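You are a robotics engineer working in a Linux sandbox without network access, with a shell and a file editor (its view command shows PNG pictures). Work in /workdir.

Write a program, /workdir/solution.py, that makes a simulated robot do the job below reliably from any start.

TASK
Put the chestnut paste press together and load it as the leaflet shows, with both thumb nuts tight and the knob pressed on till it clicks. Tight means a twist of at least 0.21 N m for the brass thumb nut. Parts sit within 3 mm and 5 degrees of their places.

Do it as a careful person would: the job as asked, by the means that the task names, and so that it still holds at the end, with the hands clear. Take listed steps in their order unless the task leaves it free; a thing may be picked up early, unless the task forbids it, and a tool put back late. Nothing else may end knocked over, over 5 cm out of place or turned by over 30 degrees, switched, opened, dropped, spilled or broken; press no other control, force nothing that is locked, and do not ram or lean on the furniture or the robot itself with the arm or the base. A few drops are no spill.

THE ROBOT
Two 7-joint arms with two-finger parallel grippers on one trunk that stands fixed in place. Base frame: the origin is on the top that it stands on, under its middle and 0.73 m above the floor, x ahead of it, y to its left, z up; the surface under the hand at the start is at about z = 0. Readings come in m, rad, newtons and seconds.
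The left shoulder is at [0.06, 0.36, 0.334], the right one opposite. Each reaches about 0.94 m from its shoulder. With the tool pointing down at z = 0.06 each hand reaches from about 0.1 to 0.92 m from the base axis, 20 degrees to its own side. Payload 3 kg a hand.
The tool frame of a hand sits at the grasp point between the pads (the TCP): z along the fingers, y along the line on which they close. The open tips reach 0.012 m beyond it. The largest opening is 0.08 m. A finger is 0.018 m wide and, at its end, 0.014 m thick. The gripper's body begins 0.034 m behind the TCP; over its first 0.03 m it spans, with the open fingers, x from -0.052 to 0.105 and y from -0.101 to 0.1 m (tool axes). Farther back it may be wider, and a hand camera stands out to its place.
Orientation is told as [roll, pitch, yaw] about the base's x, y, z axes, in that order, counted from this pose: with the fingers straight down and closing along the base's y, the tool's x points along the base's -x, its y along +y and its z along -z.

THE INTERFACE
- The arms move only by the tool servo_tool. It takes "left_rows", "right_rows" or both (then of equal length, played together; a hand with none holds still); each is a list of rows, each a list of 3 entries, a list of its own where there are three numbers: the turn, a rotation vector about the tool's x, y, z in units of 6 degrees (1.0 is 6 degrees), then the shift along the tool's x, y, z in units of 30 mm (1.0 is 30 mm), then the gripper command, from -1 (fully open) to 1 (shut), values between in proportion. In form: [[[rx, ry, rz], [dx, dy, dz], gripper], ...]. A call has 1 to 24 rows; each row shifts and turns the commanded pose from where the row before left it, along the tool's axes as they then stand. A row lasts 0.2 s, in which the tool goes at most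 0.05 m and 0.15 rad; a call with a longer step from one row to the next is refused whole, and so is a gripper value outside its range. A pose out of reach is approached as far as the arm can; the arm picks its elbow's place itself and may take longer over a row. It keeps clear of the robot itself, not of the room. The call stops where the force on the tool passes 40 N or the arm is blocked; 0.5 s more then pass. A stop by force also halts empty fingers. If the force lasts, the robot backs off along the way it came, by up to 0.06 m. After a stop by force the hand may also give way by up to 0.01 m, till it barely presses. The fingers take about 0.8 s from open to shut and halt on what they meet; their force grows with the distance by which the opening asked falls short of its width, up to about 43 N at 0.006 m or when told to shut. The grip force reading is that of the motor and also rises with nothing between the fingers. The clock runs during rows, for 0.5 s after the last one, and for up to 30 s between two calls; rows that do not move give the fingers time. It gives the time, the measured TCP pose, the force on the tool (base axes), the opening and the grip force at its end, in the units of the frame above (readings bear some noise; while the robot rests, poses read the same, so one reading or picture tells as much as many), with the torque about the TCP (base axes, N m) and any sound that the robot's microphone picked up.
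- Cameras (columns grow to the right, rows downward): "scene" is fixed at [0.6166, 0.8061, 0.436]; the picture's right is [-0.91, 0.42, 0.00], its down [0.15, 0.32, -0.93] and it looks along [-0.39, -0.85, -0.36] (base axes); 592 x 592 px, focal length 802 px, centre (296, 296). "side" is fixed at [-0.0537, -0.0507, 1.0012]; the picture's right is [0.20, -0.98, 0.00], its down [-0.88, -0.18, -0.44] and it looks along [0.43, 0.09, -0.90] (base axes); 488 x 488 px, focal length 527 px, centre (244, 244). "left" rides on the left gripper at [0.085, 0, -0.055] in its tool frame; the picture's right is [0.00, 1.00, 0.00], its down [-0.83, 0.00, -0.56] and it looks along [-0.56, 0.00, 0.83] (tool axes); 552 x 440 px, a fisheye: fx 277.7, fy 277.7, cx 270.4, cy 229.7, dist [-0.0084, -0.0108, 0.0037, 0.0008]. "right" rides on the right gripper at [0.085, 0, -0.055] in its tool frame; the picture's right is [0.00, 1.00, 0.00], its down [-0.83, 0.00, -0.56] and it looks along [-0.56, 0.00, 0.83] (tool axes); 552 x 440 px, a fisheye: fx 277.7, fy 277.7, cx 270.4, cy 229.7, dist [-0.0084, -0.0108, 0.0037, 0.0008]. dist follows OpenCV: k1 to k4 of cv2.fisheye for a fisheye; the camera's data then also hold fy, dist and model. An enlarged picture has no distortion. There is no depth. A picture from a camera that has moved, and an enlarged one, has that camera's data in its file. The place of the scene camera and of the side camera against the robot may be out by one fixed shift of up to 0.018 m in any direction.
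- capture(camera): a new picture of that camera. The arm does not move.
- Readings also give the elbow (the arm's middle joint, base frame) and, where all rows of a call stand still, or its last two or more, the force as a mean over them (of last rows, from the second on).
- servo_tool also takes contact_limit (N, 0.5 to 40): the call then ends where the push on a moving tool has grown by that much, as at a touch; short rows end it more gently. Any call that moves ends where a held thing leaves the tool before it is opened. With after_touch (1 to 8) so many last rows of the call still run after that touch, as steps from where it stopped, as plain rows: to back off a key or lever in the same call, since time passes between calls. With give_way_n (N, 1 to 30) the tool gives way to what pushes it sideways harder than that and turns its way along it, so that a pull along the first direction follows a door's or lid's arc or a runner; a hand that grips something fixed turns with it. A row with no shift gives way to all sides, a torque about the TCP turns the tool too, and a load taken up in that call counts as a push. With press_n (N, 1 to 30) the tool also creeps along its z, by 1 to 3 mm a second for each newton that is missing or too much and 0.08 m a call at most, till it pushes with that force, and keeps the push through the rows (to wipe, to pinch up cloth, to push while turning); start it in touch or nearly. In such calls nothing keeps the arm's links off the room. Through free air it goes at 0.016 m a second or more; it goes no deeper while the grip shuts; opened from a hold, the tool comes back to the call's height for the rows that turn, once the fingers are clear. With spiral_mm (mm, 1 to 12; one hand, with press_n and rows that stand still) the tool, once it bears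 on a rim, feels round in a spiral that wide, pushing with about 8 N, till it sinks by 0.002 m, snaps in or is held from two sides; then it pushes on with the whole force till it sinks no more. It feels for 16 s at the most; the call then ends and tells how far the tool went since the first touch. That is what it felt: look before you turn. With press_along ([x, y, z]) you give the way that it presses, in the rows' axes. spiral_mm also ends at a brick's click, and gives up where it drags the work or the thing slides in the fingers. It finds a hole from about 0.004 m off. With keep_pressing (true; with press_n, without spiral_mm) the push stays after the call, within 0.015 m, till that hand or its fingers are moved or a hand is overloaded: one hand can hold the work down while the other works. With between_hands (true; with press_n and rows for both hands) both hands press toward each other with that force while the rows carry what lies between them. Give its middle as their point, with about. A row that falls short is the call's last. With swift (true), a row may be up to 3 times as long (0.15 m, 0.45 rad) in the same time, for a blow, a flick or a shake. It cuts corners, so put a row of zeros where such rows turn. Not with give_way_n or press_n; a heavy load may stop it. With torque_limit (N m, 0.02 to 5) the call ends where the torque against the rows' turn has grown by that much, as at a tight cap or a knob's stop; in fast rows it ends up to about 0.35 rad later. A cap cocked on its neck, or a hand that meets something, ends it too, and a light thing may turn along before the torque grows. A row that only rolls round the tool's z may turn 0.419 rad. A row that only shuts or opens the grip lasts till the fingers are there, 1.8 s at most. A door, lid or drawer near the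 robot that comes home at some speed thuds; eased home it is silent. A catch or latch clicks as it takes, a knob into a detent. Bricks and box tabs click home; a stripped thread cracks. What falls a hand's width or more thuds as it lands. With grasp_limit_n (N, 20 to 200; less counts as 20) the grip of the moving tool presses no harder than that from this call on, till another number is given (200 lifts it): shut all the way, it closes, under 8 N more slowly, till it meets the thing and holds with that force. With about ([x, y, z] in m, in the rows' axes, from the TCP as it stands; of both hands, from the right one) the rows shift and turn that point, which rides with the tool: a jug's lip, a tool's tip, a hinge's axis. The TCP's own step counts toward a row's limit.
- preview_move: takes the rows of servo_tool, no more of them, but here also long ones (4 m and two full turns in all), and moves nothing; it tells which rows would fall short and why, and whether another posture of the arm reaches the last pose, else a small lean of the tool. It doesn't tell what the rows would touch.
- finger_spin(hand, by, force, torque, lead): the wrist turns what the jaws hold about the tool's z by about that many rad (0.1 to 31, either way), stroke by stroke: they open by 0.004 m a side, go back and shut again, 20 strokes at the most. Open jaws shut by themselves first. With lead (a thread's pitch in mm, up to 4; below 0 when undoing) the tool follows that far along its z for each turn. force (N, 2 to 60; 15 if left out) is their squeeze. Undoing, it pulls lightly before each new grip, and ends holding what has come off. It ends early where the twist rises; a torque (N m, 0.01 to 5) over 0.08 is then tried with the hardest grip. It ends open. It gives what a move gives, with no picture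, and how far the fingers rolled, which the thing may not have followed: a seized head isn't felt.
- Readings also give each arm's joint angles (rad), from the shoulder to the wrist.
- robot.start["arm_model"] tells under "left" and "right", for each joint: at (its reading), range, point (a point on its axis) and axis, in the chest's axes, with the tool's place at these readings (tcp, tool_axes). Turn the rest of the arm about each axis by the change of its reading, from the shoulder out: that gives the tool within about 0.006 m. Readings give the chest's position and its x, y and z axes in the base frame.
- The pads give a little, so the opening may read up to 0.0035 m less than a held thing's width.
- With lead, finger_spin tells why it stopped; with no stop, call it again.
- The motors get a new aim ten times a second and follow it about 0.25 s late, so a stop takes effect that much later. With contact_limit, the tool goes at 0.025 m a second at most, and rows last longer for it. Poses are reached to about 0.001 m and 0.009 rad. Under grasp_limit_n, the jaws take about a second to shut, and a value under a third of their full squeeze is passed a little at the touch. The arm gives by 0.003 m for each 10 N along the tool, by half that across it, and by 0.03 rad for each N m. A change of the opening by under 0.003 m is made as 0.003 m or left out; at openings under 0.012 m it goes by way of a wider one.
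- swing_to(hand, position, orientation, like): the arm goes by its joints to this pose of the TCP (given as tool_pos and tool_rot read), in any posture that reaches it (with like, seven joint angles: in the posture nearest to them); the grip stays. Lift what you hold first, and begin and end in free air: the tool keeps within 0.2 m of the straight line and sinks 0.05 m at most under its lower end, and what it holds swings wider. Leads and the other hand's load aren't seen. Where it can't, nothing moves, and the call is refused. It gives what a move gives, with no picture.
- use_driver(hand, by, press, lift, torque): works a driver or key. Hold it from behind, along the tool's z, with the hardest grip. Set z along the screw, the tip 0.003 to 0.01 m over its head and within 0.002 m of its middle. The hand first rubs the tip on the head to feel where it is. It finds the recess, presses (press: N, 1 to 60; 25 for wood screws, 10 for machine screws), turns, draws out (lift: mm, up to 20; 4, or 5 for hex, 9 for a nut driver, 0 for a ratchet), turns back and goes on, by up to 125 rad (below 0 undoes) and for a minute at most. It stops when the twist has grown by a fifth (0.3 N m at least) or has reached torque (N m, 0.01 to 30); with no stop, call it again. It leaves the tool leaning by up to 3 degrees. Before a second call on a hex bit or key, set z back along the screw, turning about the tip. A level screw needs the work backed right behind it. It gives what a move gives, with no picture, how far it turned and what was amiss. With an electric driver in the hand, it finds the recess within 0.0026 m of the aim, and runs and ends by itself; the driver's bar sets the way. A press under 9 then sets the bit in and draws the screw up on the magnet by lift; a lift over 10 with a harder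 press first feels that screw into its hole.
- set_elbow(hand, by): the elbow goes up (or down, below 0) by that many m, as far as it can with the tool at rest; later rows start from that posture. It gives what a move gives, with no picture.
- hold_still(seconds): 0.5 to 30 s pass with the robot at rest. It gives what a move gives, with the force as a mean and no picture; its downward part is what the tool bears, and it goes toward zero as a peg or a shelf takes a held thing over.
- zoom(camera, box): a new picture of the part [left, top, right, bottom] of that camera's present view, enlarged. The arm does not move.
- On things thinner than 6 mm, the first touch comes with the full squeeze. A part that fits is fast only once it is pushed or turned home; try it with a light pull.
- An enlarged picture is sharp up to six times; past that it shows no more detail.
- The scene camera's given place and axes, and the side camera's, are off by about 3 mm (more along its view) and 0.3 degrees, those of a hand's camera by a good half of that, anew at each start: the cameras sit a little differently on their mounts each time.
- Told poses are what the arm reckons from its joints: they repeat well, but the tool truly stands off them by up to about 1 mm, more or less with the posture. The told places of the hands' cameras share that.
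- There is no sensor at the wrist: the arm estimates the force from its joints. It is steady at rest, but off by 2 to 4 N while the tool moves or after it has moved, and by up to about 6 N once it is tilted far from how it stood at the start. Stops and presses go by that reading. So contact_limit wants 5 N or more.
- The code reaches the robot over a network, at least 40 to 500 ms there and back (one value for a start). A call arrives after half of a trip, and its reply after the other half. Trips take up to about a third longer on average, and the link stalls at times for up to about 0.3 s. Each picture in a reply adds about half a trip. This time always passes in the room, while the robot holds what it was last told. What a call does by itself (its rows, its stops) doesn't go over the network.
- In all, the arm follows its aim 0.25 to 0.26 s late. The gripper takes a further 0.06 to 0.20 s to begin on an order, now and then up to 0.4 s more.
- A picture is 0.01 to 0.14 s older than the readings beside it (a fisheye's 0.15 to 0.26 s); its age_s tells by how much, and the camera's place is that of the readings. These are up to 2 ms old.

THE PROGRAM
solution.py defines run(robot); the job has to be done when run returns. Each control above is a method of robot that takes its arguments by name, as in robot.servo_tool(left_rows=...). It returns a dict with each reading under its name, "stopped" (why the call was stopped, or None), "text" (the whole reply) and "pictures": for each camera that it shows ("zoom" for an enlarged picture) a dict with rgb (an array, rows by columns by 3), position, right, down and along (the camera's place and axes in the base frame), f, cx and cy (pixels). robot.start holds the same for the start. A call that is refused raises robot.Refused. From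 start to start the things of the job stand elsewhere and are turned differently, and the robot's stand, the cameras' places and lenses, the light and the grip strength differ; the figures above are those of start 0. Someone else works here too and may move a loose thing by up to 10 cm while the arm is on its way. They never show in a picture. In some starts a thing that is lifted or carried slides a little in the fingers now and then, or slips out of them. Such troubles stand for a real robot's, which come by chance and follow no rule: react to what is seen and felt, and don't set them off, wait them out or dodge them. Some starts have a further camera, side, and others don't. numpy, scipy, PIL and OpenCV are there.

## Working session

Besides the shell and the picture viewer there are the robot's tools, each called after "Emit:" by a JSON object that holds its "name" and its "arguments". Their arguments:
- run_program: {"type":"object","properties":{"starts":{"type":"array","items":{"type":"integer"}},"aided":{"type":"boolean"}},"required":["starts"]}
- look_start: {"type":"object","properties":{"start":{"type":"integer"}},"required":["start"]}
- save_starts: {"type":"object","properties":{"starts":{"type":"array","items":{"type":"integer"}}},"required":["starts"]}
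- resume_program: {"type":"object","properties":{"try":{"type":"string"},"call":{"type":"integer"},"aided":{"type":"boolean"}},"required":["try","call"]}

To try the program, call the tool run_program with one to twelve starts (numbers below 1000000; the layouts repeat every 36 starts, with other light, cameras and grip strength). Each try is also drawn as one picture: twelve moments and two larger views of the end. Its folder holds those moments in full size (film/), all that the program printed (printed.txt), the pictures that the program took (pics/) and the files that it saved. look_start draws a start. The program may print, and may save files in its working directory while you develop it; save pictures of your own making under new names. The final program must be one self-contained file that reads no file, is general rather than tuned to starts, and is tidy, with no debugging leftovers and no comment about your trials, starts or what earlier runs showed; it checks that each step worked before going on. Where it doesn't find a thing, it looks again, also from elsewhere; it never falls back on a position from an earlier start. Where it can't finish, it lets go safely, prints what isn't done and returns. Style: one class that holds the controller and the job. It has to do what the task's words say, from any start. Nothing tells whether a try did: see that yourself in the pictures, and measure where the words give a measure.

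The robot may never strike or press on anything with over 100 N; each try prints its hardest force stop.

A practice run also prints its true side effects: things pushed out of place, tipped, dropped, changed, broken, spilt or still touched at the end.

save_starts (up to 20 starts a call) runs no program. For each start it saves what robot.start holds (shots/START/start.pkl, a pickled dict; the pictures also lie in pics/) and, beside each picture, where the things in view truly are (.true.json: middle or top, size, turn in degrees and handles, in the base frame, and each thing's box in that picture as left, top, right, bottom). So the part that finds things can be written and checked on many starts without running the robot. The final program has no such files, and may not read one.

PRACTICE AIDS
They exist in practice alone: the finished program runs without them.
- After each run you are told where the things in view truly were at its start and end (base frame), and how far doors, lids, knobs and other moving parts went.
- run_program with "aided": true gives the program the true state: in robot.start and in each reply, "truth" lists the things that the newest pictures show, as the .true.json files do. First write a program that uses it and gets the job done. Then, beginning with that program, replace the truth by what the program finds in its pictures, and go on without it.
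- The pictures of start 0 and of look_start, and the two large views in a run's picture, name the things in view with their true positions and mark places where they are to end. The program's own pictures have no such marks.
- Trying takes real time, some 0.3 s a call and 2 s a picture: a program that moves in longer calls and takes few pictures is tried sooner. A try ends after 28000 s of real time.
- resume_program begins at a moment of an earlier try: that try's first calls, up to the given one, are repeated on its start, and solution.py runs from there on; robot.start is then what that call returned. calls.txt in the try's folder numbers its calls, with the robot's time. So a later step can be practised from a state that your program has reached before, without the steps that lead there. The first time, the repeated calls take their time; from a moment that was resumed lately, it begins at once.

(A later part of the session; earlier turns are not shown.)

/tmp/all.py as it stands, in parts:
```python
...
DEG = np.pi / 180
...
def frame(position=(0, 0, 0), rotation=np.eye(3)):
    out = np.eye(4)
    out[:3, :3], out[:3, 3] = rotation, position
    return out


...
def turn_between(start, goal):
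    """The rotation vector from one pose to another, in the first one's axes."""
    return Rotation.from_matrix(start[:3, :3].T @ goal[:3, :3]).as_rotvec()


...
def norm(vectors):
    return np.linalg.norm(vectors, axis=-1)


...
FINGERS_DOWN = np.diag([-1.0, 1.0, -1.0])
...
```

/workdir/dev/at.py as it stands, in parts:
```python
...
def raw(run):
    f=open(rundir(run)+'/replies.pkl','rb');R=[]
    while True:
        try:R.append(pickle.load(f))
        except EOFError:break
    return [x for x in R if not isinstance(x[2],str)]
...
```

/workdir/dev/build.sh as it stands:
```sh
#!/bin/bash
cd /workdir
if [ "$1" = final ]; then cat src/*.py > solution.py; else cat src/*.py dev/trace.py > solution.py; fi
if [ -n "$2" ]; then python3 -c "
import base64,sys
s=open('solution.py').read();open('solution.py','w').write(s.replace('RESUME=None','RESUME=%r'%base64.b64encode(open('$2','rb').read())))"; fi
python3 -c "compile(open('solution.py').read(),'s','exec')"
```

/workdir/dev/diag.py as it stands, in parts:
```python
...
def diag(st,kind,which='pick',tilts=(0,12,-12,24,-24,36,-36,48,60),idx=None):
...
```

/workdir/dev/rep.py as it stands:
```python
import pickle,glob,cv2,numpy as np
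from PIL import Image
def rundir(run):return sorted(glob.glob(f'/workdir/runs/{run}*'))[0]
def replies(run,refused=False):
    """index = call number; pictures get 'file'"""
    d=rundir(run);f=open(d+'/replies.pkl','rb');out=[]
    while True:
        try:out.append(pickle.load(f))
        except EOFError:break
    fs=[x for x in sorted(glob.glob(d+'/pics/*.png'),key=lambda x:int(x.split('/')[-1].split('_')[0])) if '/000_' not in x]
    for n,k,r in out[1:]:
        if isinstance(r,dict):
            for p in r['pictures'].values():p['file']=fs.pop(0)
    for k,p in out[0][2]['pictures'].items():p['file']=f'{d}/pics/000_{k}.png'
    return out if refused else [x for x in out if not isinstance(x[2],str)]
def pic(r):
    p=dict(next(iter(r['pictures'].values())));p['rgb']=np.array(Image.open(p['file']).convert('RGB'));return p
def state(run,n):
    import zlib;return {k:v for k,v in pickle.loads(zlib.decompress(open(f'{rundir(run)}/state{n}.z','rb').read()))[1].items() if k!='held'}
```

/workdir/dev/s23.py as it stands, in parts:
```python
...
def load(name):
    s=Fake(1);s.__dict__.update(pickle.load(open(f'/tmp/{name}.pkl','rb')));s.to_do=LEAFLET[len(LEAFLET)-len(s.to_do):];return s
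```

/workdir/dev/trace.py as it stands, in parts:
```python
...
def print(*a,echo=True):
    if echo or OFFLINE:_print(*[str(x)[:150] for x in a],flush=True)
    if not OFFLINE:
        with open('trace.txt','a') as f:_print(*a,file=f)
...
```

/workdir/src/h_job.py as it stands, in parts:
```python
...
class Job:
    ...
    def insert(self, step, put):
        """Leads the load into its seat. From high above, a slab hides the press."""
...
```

```bash
cd /workdir; cat > dev/nuts2.py <<'EOF'
import sys;sys.path.insert(0,'/workdir/dev')
from at import *
def P(r,h):return frame(1000*np.array(r[h+'_tool_pos']),Rotation.from_euler('xyz',r[h+'_tool_rot']).as_matrix()@FINGERS_DOWN)
def T(r,name,p):return min((t for t in r['truth'] if t['name']==name),key=lambda t:norm(np.array(t['centre'])*1000-p))
for run in sys.argv[1:]:
    R=raw(run);seq=[];last=-99
    for n,(name,kw,r) in enumerate(R):
        if name=='servo_tool' and 'torque_limit' in kw:
            h='left' if 'left_rows' in kw else 'right'
            if n-last>9:seq.append([])
            last=n
            b,c=P(R[n-1][2],h),P(r,h)
            ang=(turn_between(b,c)[2]+1)%(2*np.pi)-1
            n0,n1=(T(R[k][2],'brass thumb nut',c[:3,3]) for k in (n-1,n+1))
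            d=(n0['yaw']-n1['yaw']+60)%360-60
            seq[-1].append((ang/DEG,d,kw['torque_limit'],bool(r['stopped']),n0['yaw'],n1['yaw'],R[n-1][2][h+'_gripper_force'],r[h+'_wrist_torque'][2],R[n-1][2][h+'_wrist_torque'][2],c[2,3],1000*r[h+'_opening'],n,h=='left'))
    for S in seq:
        S=np.array(S);L=S[-6:];sl=L[L[:,2]>.5]
        print(run,'LR'[int(1-S[0,12])],'calls %d-%d'%(S[0,11],S[-1,11]),'sum %.0f'%S[:,1].sum(),'tele %.0f'%((S[0,4]-S[-1,5])%360),'F %.1f'%L[:,6].mean(),'tq',sl[:,7].round(2),'pre',sl[:,8].mean().round(2),'z %.1f'%L[:,9].mean(),'w %.1f'%L[:,10].mean(),'free tq %.2f'%S[1:7,7].mean())
EOF
cd dev; for r in $(cd ../runs; ls -d 05[4-8]* 060*); do python3 nuts2.py $r & [ $(jobs -r | wc -l) -ge 3 ] && wait -n; done 2>&1 | sort -k10,10n; nproc
```

```text
060_start23 R calls 729-844 sum 2172 tele 14 F 24.0 tq [0.26 0.27 0.36] pre 0.14 z 182.2 w 26.8 free tq 0.15
057_start73 L calls 712-802 sum 2172 tele 12 F 24.1 tq [0.06 0.16 0.19] pre -0.06 z 182.4 w 26.9 free tq -0.06
057_start73 L calls 887-972 sum 2177 tele 14 F 24.1 tq [0.06 0.05 0.16] pre -0.05 z 182.2 w 26.8 free tq -0.13
054_start49 R calls 874-969 sum 2174 tele 14 F 26.0 tq [0.24 0.17 0.02] pre 0.1 z 182.1 w 26.8 free tq 0.07
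055_start52 L calls 640-725 sum 2172 tele 12 F 26.0 tq [0.05 0.11 0.04] pre -0.04 z 181.9 w 26.8 free tq -0.02
054_start49 R calls 752-837 sum 2176 tele 14 F 26.1 tq [0.23 0.29 0.31] pre 0.06 z 182.3 w 26.8 free tq 0.10
055_start52 R calls 774-884 sum 2172 tele 12 F 26.2 tq [-0.18 -0.29  0.03] pre -0.24 z 182.2 w 26.8 free tq -0.23
060_start56 R calls 773-858 sum 2175 tele 16 F 27.0 tq [0.47 0.28 0.4 ] pre 0.11 z 182.3 w 26.7 free tq 0.15
060_start56 R calls 946-1061 sum 2176 tele 16 F 27.0 tq [0.3  0.46 0.42] pre 0.39 z 182.2 w 26.8 free tq 0.23
056_start76 L calls 1145-1230 sum 2179 tele 15 F 28.9 tq [ 0.16 -0.02  0.25] pre -0.02 z 182.2 w 26.8 free tq 0.05
056_start76 R calls 858-958 sum 2174 tele 14 F 29.0 tq [0.25 0.31 0.37] pre 0.12 z 182.1 w 26.8 free tq 0.13
060_start79 L calls 583-668 sum 2178 tele 15 F 29.0 tq [0.07 0.26 0.16] pre -0.06 z 182.2 w 26.7 free tq -0.05
060_start79 L calls 709-794 sum 2179 tele 15 F 29.2 tq [0.23 0.29 0.24] pre -0.1 z 182.1 w 26.7 free tq -0.04
057_start84 L calls 887-972 sum 2176 tele 16 F 30.9 tq [-0.12 -0.08  0.01] pre -0.18 z 182.2 w 26.8 free tq -0.25
056_start75 R calls 1024-1109 sum 2176 tele 15 F 31.1 tq [0.1  0.28 0.27] pre 0.0 z 182.0 w 26.5 free tq 0.01
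056_start75 R calls 825-910 sum 2178 tele 14 F 31.1 tq [0.24 0.05 0.23] pre 0.04 z 182.0 w 26.7 free tq 0.03
057_start84 R calls 746-826 sum 2171 tele 16 F 31.2 tq [0.32 0.36 0.16] pre -0.01 z 181.9 w 26.6 free tq -0.12
058_start74 R calls 581-666 sum 2178 tele 17 F 33.2 tq [0.23 0.29 0.25] pre 0.09 z 182.0 w 26.7 free tq 0.07
058_start74 R calls 729-814 sum 2176 tele 17 F 33.2 tq [0.37 0.28 0.24] pre 0.01 z 181.9 w 26.7 free tq 0.09
060_start80 R calls 772-857 sum 2176 tele 18 F 33.5 tq [0.33 0.4  0.39] pre 0.01 z 182.2 w 26.6 free tq -0.01
060_start80 R calls 1012-1097 sum 2179 tele 20 F 33.7 tq [0.29 0.14 0.31] pre -0.11 z 182.1 w 26.6 free tq -0.03
057_start78 R calls 757-1002 sum 2181 tele 19 F 33.8 tq [0.14 0.25 0.29] pre 0.0 z 182.0 w 26.7 free tq 0.02
057_start78 R calls 1065-1150 sum 2183 tele 21 F 34.0 tq [0.11 0.14 0.07] pre 0.15 z 182.3 w 26.6 free tq 0.06
055_start42 R calls 964-1054 sum 2175 tele 19 F 34.3 tq [0.47 0.52 0.49] pre 0.22 z 182.1 w 26.5 free tq 0.15
055_start42 R calls 635-875 sum 2186 tele 21 F 34.5 tq [0.62 0.59 0.31] pre 0.1 z 182.2 w 26.5 free tq 0.15
058_start77 L calls 631-716 sum 2179 tele 17 F 34.6 tq [ 0.05 -0.07  0.02] pre -0.04 z 182.2 w 26.6 free tq -0.06
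054_start72 L calls 658-743 sum 2180 tele 20 F 35.0 tq [0.14 0.1  0.22] pre -0.06 z 182.1 w 26.8 free tq -0.06
054_start72 R calls 782-872 sum 2181 tele 21 F 35.0 tq [0.5  0.38 0.4 ] pre 0.09 z 182.0 w 26.6 free tq 0.10
058_start77 R calls 926-1011 sum 2178 tele 17 F 35.2 tq [0.32 0.52 0.23] pre 0.02 z 182.2 w 26.5 free tq 0.07
055_start38 R calls 673-748 sum 2179 tele 21 F 37.0 tq [-0.01  0.19  0.19] pre -0.04 z 181.9 w 26.8 free tq -0.07
055_start38 R calls 837-922 sum 2182 tele 22 F 37.3 tq [0.35 0.33 0.3 ] pre -0.04 z 182.1 w 26.5 free tq -0.05
056_start55 R calls 1340-1415 sum 2195 tele 21 F 37.7 tq [ 0.09 -0.07  0.39] pre -0.01 z 182.3 w 26.6 free tq 0.02
054_start55 L calls 1276-1361 sum 2172 tele 13 F 37.8 tq [0.3  0.36 0.44] pre 0.07 z 182.0 w 26.4 free tq 0.02
056_start55 L calls 1084-1169 sum 2181 tele 21 F 37.9 tq [0.41 0.39 0.39] pre 0.05 z 182.2 w 26.5 free tq 0.04
054_start55 L calls 1436-1521 sum 2192 tele 22 F 38.1 tq [0.42 0.5  0.36] pre 0.15 z 181.9 w 26.7 free tq 0.09
058_start55 L calls 791-876 sum 2181 tele 21 F 38.1 tq [0.39 0.52 0.2 ] pre 0.01 z 182.3 w 26.5 free tq 0.02
058_start55 L calls 994-1079 sum 2179 tele 20 F 38.1 tq [0.48 0.49 0.36] pre -0.03 z 182.2 w 26.5 free tq 0.05
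058_start81 L calls 1322-1407 sum 2179 tele 20 F 39.0 tq [0.36 0.26 0.11] pre 0.11 z 182.0 w 26.7 free tq 0.07
058_start81 L calls 947-1032 sum 2182 tele 21 F 39.0 tq [0.27 0.43 0.29] pre 0.03 z 181.9 w 26.7 free tq 0.01
2
```

```bash
cd /workdir; sed -n 799,808p runs/057_start73/calls.txt; dev/py <<'EOF'
from at import *
import pickle
f=open(rundir('057_start73')+'/replies.pkl','rb');R=[]
while True:
    try:R.append(pickle.load(f))
    except EOFError:break
print(len(R),sum(isinstance(x[2],str) for x in R))
R=raw('057_start73')
for n in range(799,806):
    r=R[n][2];print(n,R[n][0],r.get('t'),r.get('left_opening'),r.get('left_joint angles'),r.get('left_tool_pos'),[k for k in R[n][1] if 'rows' not in k])
print([t for t in R[802][2]['truth'] if 'nut' in t['name']])
print(R[802][2]['text'][:900])
print([ (R[n][2]['left_joint angles'][6]) for n in range(712,802) if 'left_joint angles' in R[n][2]][:30])
print(R[797][2]['stopped'])
EOF
```

```text
799 1173.4 s servo_tool
800 1174.2 s servo_tool
801 1175.1 s servo_tool
802 1176.9 s servo_tool
803 1177.8 s servo_tool
804 1179.2 s servo_tool
805 1180.9 s servo_tool
806 1181.0 s zoom
807 1183.0 s servo_tool
808 1186.0 s swing_to
1025 0
799 servo_tool 1173.4 0.0384 [1.358, -0.438, 0.098, 2.964, 0.072, 0.616, -1.248] [0.1023, 0.0451, 0.1821] []
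800 servo_tool 1174.2 0.0384 [1.354, -0.438, 0.096, 2.964, 0.072, 0.616, -1.25] [0.1032, 0.045, 0.182] []
801 servo_tool 1175.1 0.0265 [1.356, -0.44, 0.096, 2.964, 0.072, 0.618, -1.25] [0.1031, 0.0452, 0.182] []
802 servo_tool 1176.9 0.0269 [1.468, -0.436, -0.044, 2.964, -0.03, 0.618, -1.871] [0.1036, 0.0449, 0.1821] ['torque_limit']
803 servo_tool 1177.8 0.036 [1.468, -0.436, -0.044, 2.964, -0.03, 0.616, -1.874] [0.1037, 0.0449, 0.182] []
804 servo_tool 1179.2 0.036 [1.466, -0.499, -0.042, 2.948, -0.03, 0.695, -1.873] [0.1038, 0.0455, 0.2009] []
805 servo_tool 1180.9 0.036 [1.464, -0.621, -0.037, 2.896, -0.026, 0.867, -1.874] [0.1037, 0.046, 0.2459] []
[{'name': 'chestnut paste roll', 'centre': [0.165, 0.046, 0.109], 'size': [0.037, 0.037, 0.035], 'yaw': 85.0, 'tilt': 0, 'foot_top_z': [0.091, 0.126]}, {'name': 'brass thumb nut', 'centre': [0.369, -0.249, 0.007], 'size': [0.028, 0.028, 0.014], 'yaw': 13.0, 'tilt': 0, 'foot_top_z': [0.0, 0.014]}, {'name': 'brass thumb nut', 'centre': [0.103, 0.045, 0.169], 'size': [0.028, 0.028, 0.014], 'yaw': -106.0, 'tilt': 0, 'foot_top_z': [0.162, 0.176]}]Traceback (most recent call last):
  File "/tmp/snipyUjb.py", line 13, in <module>
    print(R[802][2]['text'][:900])
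          ~~~~~~~~~^^^^^^^^
KeyError: 'text'
```

```bash
cd /workdir; sed -n 843,847p runs/060_start23/calls.txt; dev/py <<'EOF'
from at import *
R=raw('060_start23')
for n in range(841,847):
    r=R[n][2];print(n,R[n][0],r.get('t'),r.get('right_opening'),r.get('right_joint angles'),r.get('right_tool_pos'),r.get('right_tool_rot'),[k for k in R[n][1] if 'rows' not in k])
print([t for t in R[844][2]['truth'] if 'thumb' in t['name'] or 'base' in t['name']])
print([ (R[n][2]['right_joint angles'][6]) for n in range(729,845) if 'right_joint angles' in R[n][2]][:30])
print({R[n][2]['stopped'] for n in range(729,845)})
EOF
```

```text
843 1292.5 s servo_tool
844 1293.9 s servo_tool
845 1295.0 s servo_tool
846 1296.4 s servo_tool
847 1298.2 s servo_tool
841 servo_tool 1290.5 0.0374 [0.82, 0.258, 0.365, 2.171, -0.136, 0.733, -0.379] [0.2734, 0.1582, 0.1822] [0.0, 0.0, 1.655] []
842 servo_tool 1291.3 0.0374 [0.82, 0.258, 0.365, 2.171, -0.136, 0.733, -0.379] [0.2734, 0.1582, 0.1822] [0.0, 0.0, 1.655] []
843 servo_tool 1292.5 0.0266 [0.82, 0.258, 0.365, 2.171, -0.136, 0.733, -0.38] [0.2734, 0.1582, 0.1822] [0.0, 0.0, 1.655] []
844 servo_tool 1293.9 0.027 [0.899, 0.251, 0.284, 2.173, -0.106, 0.73, 0.297] [0.2735, 0.1582, 0.1822] [0.0, 0.0, 0.956] ['torque_limit']
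845 servo_tool 1295.0 0.036 [0.899, 0.251, 0.284, 2.173, -0.106, 0.73, 0.297] [0.2735, 0.1582, 0.1822] [0.0, 0.0, 0.956] []
846 servo_tool 1296.4 0.036 [0.894, 0.218, 0.291, 2.164, -0.091, 0.77, 0.286] [0.2735, 0.1582, 0.2004] [0.0, -0.002, 0.956] []
[{'name': 'press base', 'centre': [0.336, 0.159, 0.089], 'size': [0.19, 0.11, 0.178], 'yaw': 1.0, 'tilt': 0, 'foot_top_z': [0.0, 0.178]}, {'name': 'brass thumb nut', 'centre': [0.274, 0.158, 0.169], 'size': [0.028, 0.028, 0.014], 'yaw': -36.0, 'tilt': 0, 'foot_top_z': [0.162, 0.176]}, {'name': 'brass thumb nut', 'centre': [-0.026, -0.051, 0.014], 'size': [0.028, 0.028, 0.014], 'yaw': 133.0, 'tilt': 90, 'foot_top_z': [-0.002, 0.03]}]
[1.508, 1.508, -2.487, -2.473, -2.473, 1.607, 1.607, -2.466, -2.466, -2.466, 1.602, 1.606, -2.459, -2.47, -2.468, 1.609, 1.613, -2.457, -2.449, -2.449, 1.625, 1.625, -2.456, -2.456, -2.461, 1.62, 1.611, -2.452, -2.449, -2.443]
{None, 'stopped in row 16 (right hand): the torque grew by the amount asked; the commanded pose is now the measured one', 'stopped in row 2 (right hand): the torque grew by the amount asked; the commanded pose is now the measured one', 'stopped in row 13 (right hand): the torque grew by the amount asked; the commanded pose is now the measured one'}
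```

```bash
cd /workdir; cat > dev/nutx_head.py <<'EOF'
import numpy as np
from scipy.spatial.transform import Rotation
DEG=np.pi/180
FD=np.diag([-1.,1,-1])
class X:
    def __init__(s,robot,h='right'):
        s.R=robot;s.r=robot.start;s.h=h;s.w=38;s.home=np.array(s.r[h+'_tool_pos'])*1000;s.sg=1 if h=='right' else -1
    def rows(s,rows,**o):
        g=lambda w:float(np.clip(1-w/40,-1,1))
        s.r=s.R.servo_tool(**{s.h+'_rows':[[list(np.array(r[0])/6/DEG),list(np.array(r[1])/30),g(r[2] if len(r)>2 else s.w)] for r in rows]},**o)
        if s.r.get('heard'):print('HEARD',s.r['heard'])
        if s.r['stopped'] and 'asked' not in s.r['stopped']:print('STOP',s.r['stopped'][:80])
        return bool(s.r['stopped'])
    def grip(s,w,**o):s.w=w;s.rows([(np.zeros(3),np.zeros(3))],**o)
    def roll(s,a,pace,**o):
        n=int(abs(a)/pace-1e-6)+1;return s.rows([((0,0,a/n),(0,0,0))]*n,**o)
    def q7(s):return s.r[s.h+'_joint angles'][6]
    def nut(s):
        t=min((t for t in s.r['truth'] if 'thumb' in t['name']),key=lambda t:np.linalg.norm(np.array(t['centre'])*1000-s.home))
        b=next(t for t in s.r['truth'] if 'base' in t['name']);return (b['yaw']-t['yaw']-23+180)%360-180
    def centre(s):
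        A=Rotation.from_euler('xyz',s.r[s.h+'_tool_rot']);B=Rotation.from_euler('z',s.r[s.h+'_tool_rot'][2])
        M=A.as_matrix()@FD;t=Rotation.from_matrix(M.T@B.as_matrix()@FD).as_rotvec()
        s.rows([(t/2,(s.home-np.array(s.r[s.h+'_tool_pos'])*1000)@M/2)]*2)
    def ready(s,need):
        s.grip(38)
        if s.q7()+need>1.5:s.roll(-1.8-s.q7(),.38)
        s.centre()
    def reset(s):
        s.ready(0);s.grip(0);s.roll(-.45,.1);a=s.nut()
        s.ready(.7);s.grip(0);s.roll(.7,.2);b=s.nut();s.ready(.7);s.grip(0);s.roll(.7,.2)
        return a,b,s.nut()
EOF
cat dev/nutx_head.py > solution.py; cat >> solution.py <<'EOF'
def run(robot):
    s=X(robot);s.grip(38,grasp_limit_n=200);print('nut',s.nut())
    for closed,lim in((0,.12),(1,.33)):
        L=[]
        for i in range(22):
            s.ready(.6);s.roll(.15,.1)
            s.grip(0 if closed else 34)
            t=s.roll(.4,.1,torque_limit=lim);L.append((round(lim,2),int(t)));lim=max(lim+(.03 if t else -.03),.02)
        print('closed',closed,np.mean([l for l,_ in L[4:]]).round(3),L,'nut',s.nut())
    def strokes(a,pace,n=4,**o):
        out=[]
        for i in range(n):s.ready(a);s.grip(0);s.roll(a,pace,**o);out.append(s.nut())
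        return out
    def impact(w,pace,n=4):
        out=[]
        for i in range(n):
            s.ready(7*pace);s.grip(w);s.w=0;s.rows([((0,0,pace),(0,0,0))]*7);out.append(s.nut())
        return out
    for name,f in [('slow',lambda:strokes(.3,.02)),('fast',lambda:strokes(.8,.41)),('short',lambda:strokes(.15,.15,6)),('swift',lambda:strokes(.9,.45,swift=True)),
                   ('impact38',lambda:impact(38,.1)),('impact60',lambda:impact(60,.1)),('impact60 fast',lambda:impact(60,.3)),('long',lambda:strokes(2,.2,2))]:
        try:print(name,s.reset(),f(),'F',s.r['right_gripper_force'],s.r['right_opening'])
        except robot.Refused as e:print(name,'refused',e)
EOF
```

```text
(no output)
```

Emit:
{"name": "resume_program", "arguments": {"try": "060_start23", "call": 845, "aided": true}}

```text
start 23: the program ran to its end; ended at 1865 s after 465 calls; force stops 0; side effects: cp nut1 is still touched; picture: runs/062_start23/film.png
truly, at the start (base frame, m): press base middle [0.336, 0.159, 0.089], turned 0.0 degrees; catch cup middle [0.345, 0.038, 0.01], turned -4.0 degrees; barrel shelf middle [0.278, 0.32, 0.019], turned 4.0 degrees; perforated die middle [0.149, -0.258, 0.015], turned -85.0 degrees; red seal ring middle [0.579, -0.138, 0.004], turned -26.0 degrees; clear barrel middle [0.287, -0.119, 0.025], turned 72.0 degrees; chestnut paste roll middle [0.18, 0.241, 0.018], turned 70.0 degrees; piston middle [0.16, 0.113, 0.043], turned 17.0 degrees; long sleeve middle [0.424, 0.334, 0.053], turned -96.0 degrees; long sleeve middle [0.419, 0.278, 0.053], turned -96.0 degrees; top bar middle [0.273, 0.406, 0.02], turned 4.0 degrees; guide bush middle [0.145, -0.029, 0.009], turned -17.0 degrees; brass thumb nut middle [0.354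, -0.129, 0.007], turned -33.0 degrees; brass thumb nut middle [0.216, 0.029, 0.007], turned -22.0 degrees; round knob middle [0.492, -0.144, 0.013], turned -174.0 degrees; paste board middle [0.406, -0.035, 0.002], turned -90.0 degrees
truly, at the end (base frame, m): press base middle [0.335, 0.159, 0.089], turned 1.0 degrees; catch cup middle [0.336, 0.159, 0.028], turned 26.0 degrees; barrel shelf middle [0.336, 0.159, 0.066], turned -179.0 degrees; perforated die middle [0.337, 0.159, 0.077], turned 89.0 degrees; red seal ring middle [0.336, 0.159, 0.082], turned 95.0 degrees; clear barrel middle [0.337, 0.159, 0.11], turned -117.0 degrees; chestnut paste roll middle [0.335, 0.16, 0.109], turned 116.0 degrees; piston middle [0.336, 0.159, 0.169], turned 76.0 degrees; long sleeve middle [0.398, 0.159, 0.111], turned -144.0 degrees; long sleeve middle [0.273, 0.158, 0.111], turned 165.0 degrees; top bar middle [0.335, 0.158, 0.157], turned -180.0 degrees; guide bush middle [0.335, 0.159, 0.161], turned -20.0 degrees; brass thumb nut middle [0.273, 0.158, 0.169], turned -43.0 degrees; brass thumb nut middle [-0.026, -0.051, 0.014], turned 133.0 degrees; round knob middle [0.492, -0.144, 0.013], turned -174.0 degrees; long rest middle [0.275, 0.364, 0.008], turned -86.0 degrees
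nut 14.0
closed 0 0.071 [(0.12, 0), (0.09, 1), (0.12, 0), (0.09, 1), (0.12, 0), (0.09, 0), (0.06, 0), (0.03, 0), (0.02, 1), (0.05, 1), (0.08, 1), (0.11, 0), (0.08, 0), (0.05, 1), (0.08, 0), (0.05, 1), (0.08, 0), (0.05, 1), (0.08, 0), (0.05, 1), (0.08, 1), (0.11, 0)] nut 14.0
closed 1 0.352 [(0.33, 1), (0.36, 0), (0.33, 0), (0.3, 1), (0.33, 0), (0.3, 1), (0.33, 0), (0.3, 1), (0.33, 1), (0.36, 0), (0.33, 1), (0.36, 1), (0.39, 1), (0.42, 0), (0.39, 0), (0.36, 0), (0.33, 1), (0.36, 0), (0.33, 1), (0.36, 1), (0.39, 0), (0.36, 0)] nut 17.0
slow (17.0, 17.0, 17.0) [17.0, 17.0, 18.0, 18.0] F 23.5 0.0266
fast (18.0, 18.0, 18.0) [18.0, 18.0, 18.0, 18.0] F 23.4 0.027
short (18.0, 18.0, 18.0) [18.0, 18.0, 18.0, 19.0, 19.0, 19.0] F 23.6 0.027
swift (18.0, 18.0, 18.0) [19.0, 19.0, 19.0, 19.0] F 24.2 0.0269
impact38 (18.0, 19.0, 19.0) [19.0, 19.0, 19.0, 19.0] F 23.7 0.027
impact60 (19.0, 19.0, 19.0) [19.0, 19.0, 20.0, 20.0] F 23.6 0.027
impact60 fast (19.0, 19.0, 20.0) [20.0, 20.0, 20.0, 20.0] F 24.1 0.0266
long (20.0, 20.0, 20.0) [20.0, 21.0] F 24.2 0.0266
```

```bash
cd /workdir; dev/build.sh final; cmp solution.py dev/final_v2.py && echo same
```

```text
same
```

Emit:
{"name": "run_program", "arguments": {"starts": [28,29,30,31], "aided": false}}

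```text
start 28: the program ran to its end; ended at 1693 s after 992 calls; force stops 0; side effects: none; picture: runs/063_start28/film.png
truly, at the start (base frame, m): press base middle [0.37, 0.282, 0.089], turned 95.0 degrees; catch cup middle [0.309, -0.034, 0.01], turned -179.0 degrees; barrel shelf middle [0.218, 0.465, 0.019], turned -19.0 degrees; perforated die middle [0.163, -0.045, 0.015], turned -149.0 degrees; red seal ring middle [0.166, 0.251, 0.004], turned -111.0 degrees; clear barrel middle [0.416, 0.059, 0.025], turned 115.0 degrees; chestnut paste roll middle [0.26, 0.365, 0.018], turned -162.0 degrees; piston middle [0.24, 0.057, 0.043], turned -88.0 degrees; long sleeve middle [0.38, 0.546, 0.053], turned -73.0 degrees; long sleeve middle [0.396, 0.492, 0.053], turned -73.0 degrees; top bar middle [0.246, 0.546, 0.02], turned -19.0 degrees; guide bush middle [0.112, 0.112, 0.009], turned 168.0 degrees; brass thumb nut middle [0.38, -0.113, 0.007], turned -153.0 degrees; brass thumb nut middle [0.184, 0.032, 0.007], turned -148.0 degrees; round knob middle [0.46, -0.052, 0.013], turned 73.0 degrees; peg block middle [0.388, 0.519, 0.015], turned -73.0 degrees
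truly, at the end (base frame, m): press base middle [0.37, 0.283, 0.089], turned 95.0 degrees; catch cup middle [0.37, 0.282, 0.028], turned -174.0 degrees; barrel shelf middle [0.37, 0.283, 0.066], turned 96.0 degrees; perforated die middle [0.37, 0.283, 0.077], turned 79.0 degrees; red seal ring middle [0.37, 0.282, 0.081], turned -172.0 degrees; clear barrel middle [0.369, 0.283, 0.11], turned -132.0 degrees; chestnut paste roll middle [0.369, 0.285, 0.109], turned 143.0 degrees; piston middle [0.37, 0.283, 0.169], turned 9.0 degrees; long sleeve middle [0.364, 0.345, 0.111], turned -98.0 degrees; long sleeve middle [0.375, 0.221, 0.111], turned -104.0 degrees; top bar middle [0.369, 0.283, 0.157], turned -85.0 degrees; guide bush middle [0.37, 0.284, 0.161], turned -8.0 degrees; brass thumb nut middle [0.364, 0.345, 0.169], turned -149.0 degrees; brass thumb nut middle [0.375, 0.221, 0.169], turned 118.0 degrees; round knob middle [0.37, 0.283, 0.215], turned 109.0 degrees
truly, parts that move: window handle turns from 0 (shut) to 90 (open) degrees: 0 at the start, 0 to 0 on the way, 0 at the end; window sash turns from 0 (shut) to 80 (open) degrees: 0 at the start, 0 to 0 on the way, 0 at the end
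shelf: the shelf is not where it was
sleeve: the sleeve is not where it was
nut: the nut is not where it was

start 29: the program ran to its end; ended at 1837 s after 1087 calls; force stops 14, the hardest at 65 N; side effects: cp paste broken; picture: runs/063_start29/film.png
truly, at the start (base frame, m): press base middle [0.306, 0.08, 0.089], turned -90.0 degrees; catch cup middle [0.18, -0.069, 0.01], turned 110.0 degrees; barrel shelf middle [0.245, 0.273, 0.019], turned -25.0 degrees; perforated die middle [0.277, -0.339, 0.015], turned 129.0 degrees; red seal ring middle [0.323, -0.12, 0.004], turned -31.0 degrees; clear barrel middle [0.055, -0.105, 0.025], turned 82.0 degrees; chestnut paste roll middle [0.38, -0.24, 0.018], turned 159.0 degrees; piston middle [0.183, -0.331, 0.043], turned -19.0 degrees; long sleeve middle [0.412, 0.242, 0.053], turned -83.0 degrees; long sleeve middle [0.419, 0.186, 0.053], turned -83.0 degrees; top bar middle [0.282, 0.351, 0.02], turned -25.0 degrees; guide bush middle [0.124, -0.21, 0.009], turned 78.0 degrees; brass thumb nut middle [0.166, 0.096, 0.007], turned 132.0 degrees; brass thumb nut middle [0.519, -0.264, 0.007], turned -141.0 degrees; round knob middle [0.428, 0.006, 0.013], turned -133.0 degrees; press leaflet middle [0.592, 0.062, 0.133], turned -87.0 degrees
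truly, at the end (base frame, m): press base middle [0.306, 0.08, 0.089], turned -90.0 degrees; catch cup middle [0.306, 0.08, 0.028], turned -102.0 degrees; barrel shelf middle [0.306, 0.081, 0.066], turned -90.0 degrees; perforated die middle [0.307, 0.081, 0.077], turned 169.0 degrees; red seal ring middle [0.307, 0.081, 0.081], turned 26.0 degrees; clear barrel middle [0.306, 0.081, 0.11], turned -86.0 degrees; chestnut paste roll middle [0.306, 0.079, 0.103], turned 141.0 degrees; piston middle [0.306, 0.08, 0.162], turned -110.0 degrees; long sleeve middle [0.306, 0.017, 0.111], turned -53.0 degrees; long sleeve middle [0.306, 0.141, 0.111], turned -100.0 degrees; top bar middle [0.306, 0.08, 0.157], turned 90.0 degrees; guide bush middle [0.306, 0.079, 0.161], turned 63.0 degrees; brass thumb nut middle [0.306, 0.142, 0.169], turned 165.0 degrees; brass thumb nut middle [0.306, 0.018, 0.169], turned 152.0 degrees; round knob middle [0.306, 0.079, 0.21], turned -105.0 degrees; docker frame middle [0.306, -0.736, 0.072], turned -90.0 degrees
truly, parts that move: window sash turns from 0 (shut) to 80 (open) degrees: 0 at the start, 0 to 0 on the way, 0 at the end
cup: it has slipped out of the fingers
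knob: the knob does not click
knob: the knob is not where it was
knob: the knob is not where it was
knob: stopped in row 4 (right hand): the force on the tool passed its limit at 65 N (the readings are from after the stop); the commanded pose is now the measured one
knob: stopped in row 4 (right hand): the force on the tool passed its limit at 48 N (the readings are from after the stop); the commanded pose is now the measured one
knob: stopped in row 3 (right hand): the force on the tool passed its limit at 52 N (the readings are from after the stop); the commanded pose is now the measured one
knob: stopped in row 3 (right hand): the force on the tool passed its limit at 47 N (the readings are from after the stop); the commanded pose is now the measured one
knob: stopped in row 3 (right hand): the force on the tool passed its limit at 54 N (the readings are from after the stop); the commanded pose is now the measured one
knob: stopped in row 3 (right hand): the force on the tool passed its limit at 56 N (the readings are from after the stop); the commanded pose is now the measured one
knob: stopped in row 3 (right hand): the force on the tool passed its limit at 55 N (the readings are from after the stop); the commanded pose is now the measured one
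knob: stopped in row 3 (right hand): the force on the tool passed its limit at 56 N (the readings are from after the stop); the commanded pose is now the measured one
knob: stopped in row 3 (right hand): the force on the tool passed its limit at 58 N (the readings are from after the stop); the commanded pose is now the measured one
knob: stopped in row 3 (right hand): the force on the tool passed its limit at 54 N (the readings are from after the stop); the commanded pose is now the measured one
knob: stopped in row 3 (right hand): the force on the tool passed its limit at 58 N (the readings are from after the stop); the commanded pose is now the measured one
knob: stopped in row 3 (right hand): the force on the tool passed its limit at 62 N (the readings are from after the stop); the commanded pose is now the measured one
end: stopped in row 3 (right hand): the force on the tool passed its limit at 55 N (the readings are from after the stop); the commanded pose is now the measured one
Not done: knob
end: stopped in row 2 (right hand): the force on the tool passed its limit at 50 N (the readings are from after the stop); the commanded pose is now the measured one

start 30: the program ran to its end; ended at 4532 s after 2729 calls; force stops 0; side effects: none; picture: runs/063_start30/film.png
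truly, at the start (base frame, m): press base middle [0.22, 0.248, 0.089], turned 179.0 degrees; catch cup middle [0.273, -0.025, 0.01], turned 97.0 degrees; barrel shelf middle [0.252, 0.47, 0.019], turned 32.0 degrees; perforated die middle [0.303, 0.078, 0.015], turned 35.0 degrees; red seal ring middle [0.036, 0.088, 0.004], turned -3.0 degrees; clear barrel middle [0.217, 0.347, 0.025], turned 177.0 degrees; chestnut paste roll middle [0.374, 0.201, 0.018], turned 71.0 degrees; piston middle [0.386, 0.341, 0.043], turned 57.0 degrees; long sleeve middle [0.382, 0.569, 0.053], turned -67.0 degrees; long sleeve middle [0.404, 0.517, 0.053], turned -67.0 degrees; top bar middle [0.207, 0.543, 0.02], turned 32.0 degrees; guide bush middle [0.332, -0.121, 0.009], turned 115.0 degrees; brass thumb nut middle [0.19, -0.088, 0.007], turned 101.0 degrees; brass thumb nut middle [0.402, -0.021, 0.007], turned 120.0 degrees; round knob middle [0.401, -0.112, 0.013], turned 97.0 degrees; press leaflet middle [0.586, 0.242, 0.133], turned -95.0 degrees
truly, at the end (base frame, m): press base middle [0.231, 0.216, 0.089], turned 156.0 degrees; catch cup middle [0.231, 0.216, 0.028], turned 146.0 degrees; barrel shelf middle [0.231, 0.216, 0.066], turned -24.0 degrees; perforated die middle [0.23, 0.217, 0.077], turned 72.0 degrees; red seal ring middle [0.23, 0.217, 0.082], turned -125.0 degrees; clear barrel middle [0.231, 0.217, 0.11], turned 145.0 degrees; chestnut paste roll middle [0.23, 0.218, 0.109], turned 57.0 degrees; piston middle [0.231, 0.218, 0.169], turned 24.0 degrees; long sleeve middle [0.174, 0.242, 0.111], turned -166.0 degrees; long sleeve middle [0.288, 0.19, 0.111], turned -125.0 degrees; top bar middle [0.231, 0.217, 0.157], turned -24.0 degrees; guide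 bush middle [0.231, 0.217, 0.161], turned -146.0 degrees; brass thumb nut middle [0.539, -0.123, 0.007], turned -148.0 degrees; brass thumb nut middle [0.175, 0.241, 0.176], turned 177.0 degrees; round knob middle [0.401, -0.112, 0.013], turned 97.0 degrees
truly, parts that move: window sash turns from 0 (shut) to 80 (open) degrees: 0 at the start, 0 to 0 on the way, 0 at the end
cup: it has slipped out of the fingers
nut: the nut does not come tight
nut: it has slipped out of the fingers
nut: no hand can bring it to its place
nut: the nut is not where it was
nut: the nut does not go in
nut: the nut does not go in
nut: the nut does not go in
nut: the nut does not go in
nut: the nut does not go in
nut: it has slipped out of the fingers
Not done: nut, nut, knob

start 31: the program ran to its end; ended at 1752 s after 950 calls; force stops 0; side effects: none; picture: runs/063_start31/film.png
truly, at the start (base frame, m): press base middle [0.32, 0.28, 0.089], turned 31.0 degrees; catch cup middle [0.52, 0.017, 0.01], turned -40.0 degrees; barrel shelf middle [0.234, 0.465, 0.019], turned 15.0 degrees; perforated die middle [0.374, -0.101, 0.015], turned 60.0 degrees; red seal ring middle [0.241, 0.093, 0.004], turned 100.0 degrees; clear barrel middle [0.183, -0.138, 0.025], turned 160.0 degrees; chestnut paste roll middle [0.326, 0.127, 0.018], turned 70.0 degrees; piston middle [0.084, 0.108, 0.043], turned -123.0 degrees; long sleeve middle [0.391, 0.56, 0.053], turned -109.0 degrees; long sleeve middle [0.374, 0.507, 0.053], turned -109.0 degrees; top bar middle [0.211, 0.548, 0.02], turned 15.0 degrees; guide bush middle [0.1, -0.052, 0.009], turned -9.0 degrees; brass thumb nut middle [0.298, -0.036, 0.007], turned -3.0 degrees; brass thumb nut middle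 [0.116, 0.016, 0.007], turned -47.0 degrees; round knob middle [0.398, 0.025, 0.013], turned 153.0 degrees; paste board middle [0.406, 0.115, 0.002], turned -90.0 degrees
truly, at the end (base frame, m): press base middle [0.32, 0.28, 0.089], turned 31.0 degrees; catch cup middle [0.321, 0.279, 0.028], turned 41.0 degrees; barrel shelf middle [0.32, 0.279, 0.066], turned 31.0 degrees; perforated die middle [0.321, 0.279, 0.077], turned 91.0 degrees; red seal ring middle [0.321, 0.279, 0.081], turned -58.0 degrees; clear barrel middle [0.32, 0.279, 0.11], turned -143.0 degrees; chestnut paste roll middle [0.32, 0.28, 0.109], turned 90.0 degrees; piston middle [0.32, 0.28, 0.169], turned 146.0 degrees; long sleeve middle [0.268, 0.247, 0.111], turned -72.0 degrees; long sleeve middle [0.373, 0.312, 0.111], turned 93.0 degrees; top bar middle [0.32, 0.279, 0.157], turned 31.0 degrees; guide bush middle [0.321, 0.28, 0.161], turned -18.0 degrees; brass thumb nut middle [0.267, 0.248, 0.169], turned -3.0 degrees; brass thumb nut middle [0.373, 0.312, 0.169], turned -68.0 degrees; round knob middle [0.32, 0.28, 0.215], turned 164.0 degrees
truly, parts that move: window sash turns from 0 (shut) to 80 (open) degrees: 0 at the start, 0 to 0 on the way, 0 at the end
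```

```bash
cd /workdir; awk '$1>=880' runs/063_start29/calls.txt | awk '{printf "%s:%s:%s ", $1,$2,substr($4,1,5)}' | cut -c1-3500; echo; ls runs/063_start29/pics | grep png | sort -n | tail -45 | tr '\n' ' '; cat dev/frompics.py
```

```text
880:1428.0:servo 881:1428.9:servo 882:1430.9:servo 883:1431.8:servo 884:1432.7:servo 885:1433.8:servo 886:1435.8:servo 887:1437.7:servo 888:1437.9:zoom 889:1441.1:servo 890:1442.6:servo 891:1444.8:servo 892:1445.9:servo 893:1447.2:servo 894:1448.2:servo 895:1449.6:servo 896:1450.7:servo 897:1452.1:servo 898:1453.4:servo 899:1454.7:servo 900:1455.8:servo 901:1457.1:servo 902:1458.2:servo 903:1459.7:servo 904:1461.3:servo 905:1463.2:servo 906:1464.3:servo 907:1465.4:servo 908:1468.4:swing 909:1469.3:servo 910:1469.5:captu 911:1469.8:zoom 912:1471.9:swing 913:1472.8:servo 914:1472.9:captu 915:1473.2:zoom 916:1475.4:swing 917:1476.3:servo 918:1476.6:captu 919:1476.9:zoom 920:1480.0:swing 921:1483.4:swing 922:1485.7:servo 923:1489.4:swing 924:1490.3:servo 925:1490.5:captu 926:1491.0:zoom 927:1493.2:swing 928:1494.1:servo 929:1494.3:captu 930:1494.6:zoom 931:1496.9:swing 932:1497.9:servo 933:1498.1:captu 934:1498.4:zoom 935:1520.6:swing 936:1523.3:swing 937:1524.8:servo 938:1529.8:swing 939:1530.7:servo 940:1530.9:previ 941:1531.1:zoom 942:1532.6:servo 943:1533.7:servo 944:1535.9:swing 945:1537.9:swing 946:1538.8:servo 947:1539.0:captu 948:1539.3:zoom 949:1542.0:swing 950:1543.7:servo 951:1543.8:captu 952:1544.2:zoom 953:1546.4:swing 954:1547.4:servo 955:1547.6:captu 956:1547.9:zoom 957:1550.8:swing 958:1554.2:swing 959:1555.1:servo 960:1558.8:swing 961:1559.7:servo 962:1559.9:captu 963:1560.2:zoom 964:1563.0:swing 965:1564.7:servo 966:1565.0:captu 967:1565.3:zoom 968:1567.8:swing 969:1568.8:servo 970:1569.0:captu 971:1569.3:zoom 972:1598.1:servo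 973:1601.7:swing 974:1602.6:servo 975:1602.8:captu 976:1603.1:zoom 977:1605.9:swing 978:1606.8:servo 979:1607.0:captu 980:1607.3:zoom 981:1609.9:swing 982:1610.8:servo 983:1611.2:captu 984:1611.5:zoom 985:1614.5:swing 986:1617.3:swing 987:1619.0:servo 988:1623.2:swing 989:1624.2:servo 990:1624.4:captu 991:1624.7:zoom 992:1627.5:swing 993:1628.4:servo 994:1628.7:captu 995:1629.0:zoom 996:1631.5:swing 997:1632.5:servo 998:1632.7:captu 999:1633.0:zoom 1000:1664.5:servo 1001:1667.3:swing 1002:1670.5:swing 1003:1672.2:servo 1004:1672.4:previ 1005:1672.7:zoom 1006:1674.5:servo 1007:1675.6:servo 1008:1679.3:swing 1009:1680.2:servo 1010:1680.3:captu 1011:1680.7:zoom 1012:1682.9:swing 1013:1683.8:servo 1014:1684.0:captu 1015:1684.3:zoom 1016:1686.6:swing 1017:1687.5:servo 1018:1687.7:captu 1019:1688.0:zoom 1020:1691.1:swing 1021:1694.5:swing 1022:1695.5:servo 1023:1699.1:swing 1024:1700.0:servo 1025:1700.2:captu 1026:1700.6:zoom 1027:1702.8:swing 1028:1703.7:servo 1029:1703.9:captu 1030:1704.2:zoom 1031:1706.5:swing 1032:1707.5:servo 1033:1707.7:captu 1034:1708.1:zoom 1035:1736.1:servo 1036:1739.7:swing 1037:1740.6:servo 1038:1740.8:captu 1039:1741.2:zoom 1040:1743.8:swing 1041:1744.7:servo 1042:1744.9:captu 1043:1745.2:zoom 1044:1747.8:swing 1045:1748.8:servo 1046:1749.0:captu 1047:1749.3:zoom 1048:1752.7:swing 1049:1755.5:swing 1050:1756.4:servo 1051:1760.6:swing 1052:1761.5:servo 1053:1761.7:captu 1054:1762.0:zoom 1055:1764.7:swing 1056:1765.7:servo 1057:1765.9:captu 1058:1766.2:zoom 1059:1769.4:swing 1060:1770.3:servo 1061:1770.5:captu 1062:1771.0:zoom 1063:1802.2:servo 1064:1804.8:swing 1065:1807.8:swing 1066:1808.7:servo 1067:1809.0:previ 1068:1809.2:zoom 1069:1812.4:servo 1070:1814.3:servo 1071:1815.8:servo 1072:1818.4:servo 1073:1819.7:servo 1074:1821.0:servo 1075:1822.3:servo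 1076:1823.6:servo 1077:1824.8:servo 1078:1826.1:servo 1079:1827.3:servo 1080:1828.6:servo 1081:1829.9:servo 1082:1831.2:servo 

1012_zoom.png 1018_left.png 1019_zoom.png 1022_left.png 1023_zoom.png 1026_left.png 1027_zoom.png 1032_left.png 1033_zoom.png 1036_left.png 1037_zoom.png 1040_left.png 1041_zoom.png 1047_right.png 1048_zoom.png 1051_right.png 1052_zoom.png 1055_right.png 1056_zoom.png 1062_zoom.png 1067_right.png 1068_zoom.png 1071_right.png 1072_zoom.png 1076_right.png 1077_zoom.png 1083_left.png 1084_zoom.png 1087_left.png 1088_zoom.png 1091_left.png 1092_zoom.png 1096_left.png 1097_zoom.png 1100_left.png 1101_zoom.png 1104_left.png 1105_zoom.png 1111_right.png 1112_zoom.png 1115_right.png 1116_zoom.png 1119_right.png 1120_zoom.png 1127_zoom.png from plantest3 import *
def ppic(run,n):
    f=glob.glob(f'{rundir(run)}/pics/{n:03d}_*.png')[0];p=json.load(open(f[:-3]+'json'));p['rgb']=np.array(Image.open(f).convert('RGB'));return p,f.split('_')[-1][:-4]
def pjob(run):
    s=Fake(1);s.told_mounts=TOLD;s.mounts={};s.backdrop=[]
    N=sorted(int(f.split('/')[-1].split('_')[0]) for f in glob.glob(rundir(run)+'/pics/*zoom.png'))
    for h,n in(('left',N[0]),('right',N[4])):
        p,_=ppic(run,n);s.mounts[h]=shifted(TOLD[h],-mount_error(view_of(p,told_eye(p)@inverse(TOLD[h]),TOLD[h])))
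    return s
def pviews(s,run,a,b):
    wide=[];close=[];s.w=80
    for f in sorted(glob.glob(rundir(run)+'/pics/*t.png')):
        n=int(f.split('/')[-1].split('_')[0])
        if a<=n<=b:
            for L,k in((wide,n),(close,n+1)):
                p,h=ppic(run,k);s.hand=h if h!='zoom' else s.hand;v=s.view(p);v.raw=p['rgb'];L.append(v)
    return wide,close
def crops(views,point,bodies=(),half=45,k=4):
    ims=[]
    for v in views:
        if in_sight(v,np.array([point],float))[0]:
            u=project(v,np.array(point,float));im=draw(v,list(bodies),k=k);im=cv2.getRectSubPix(im,(2*half*k,2*half*k),tuple((u+.5)*k-.5));ims.append(im)
    return ims
```

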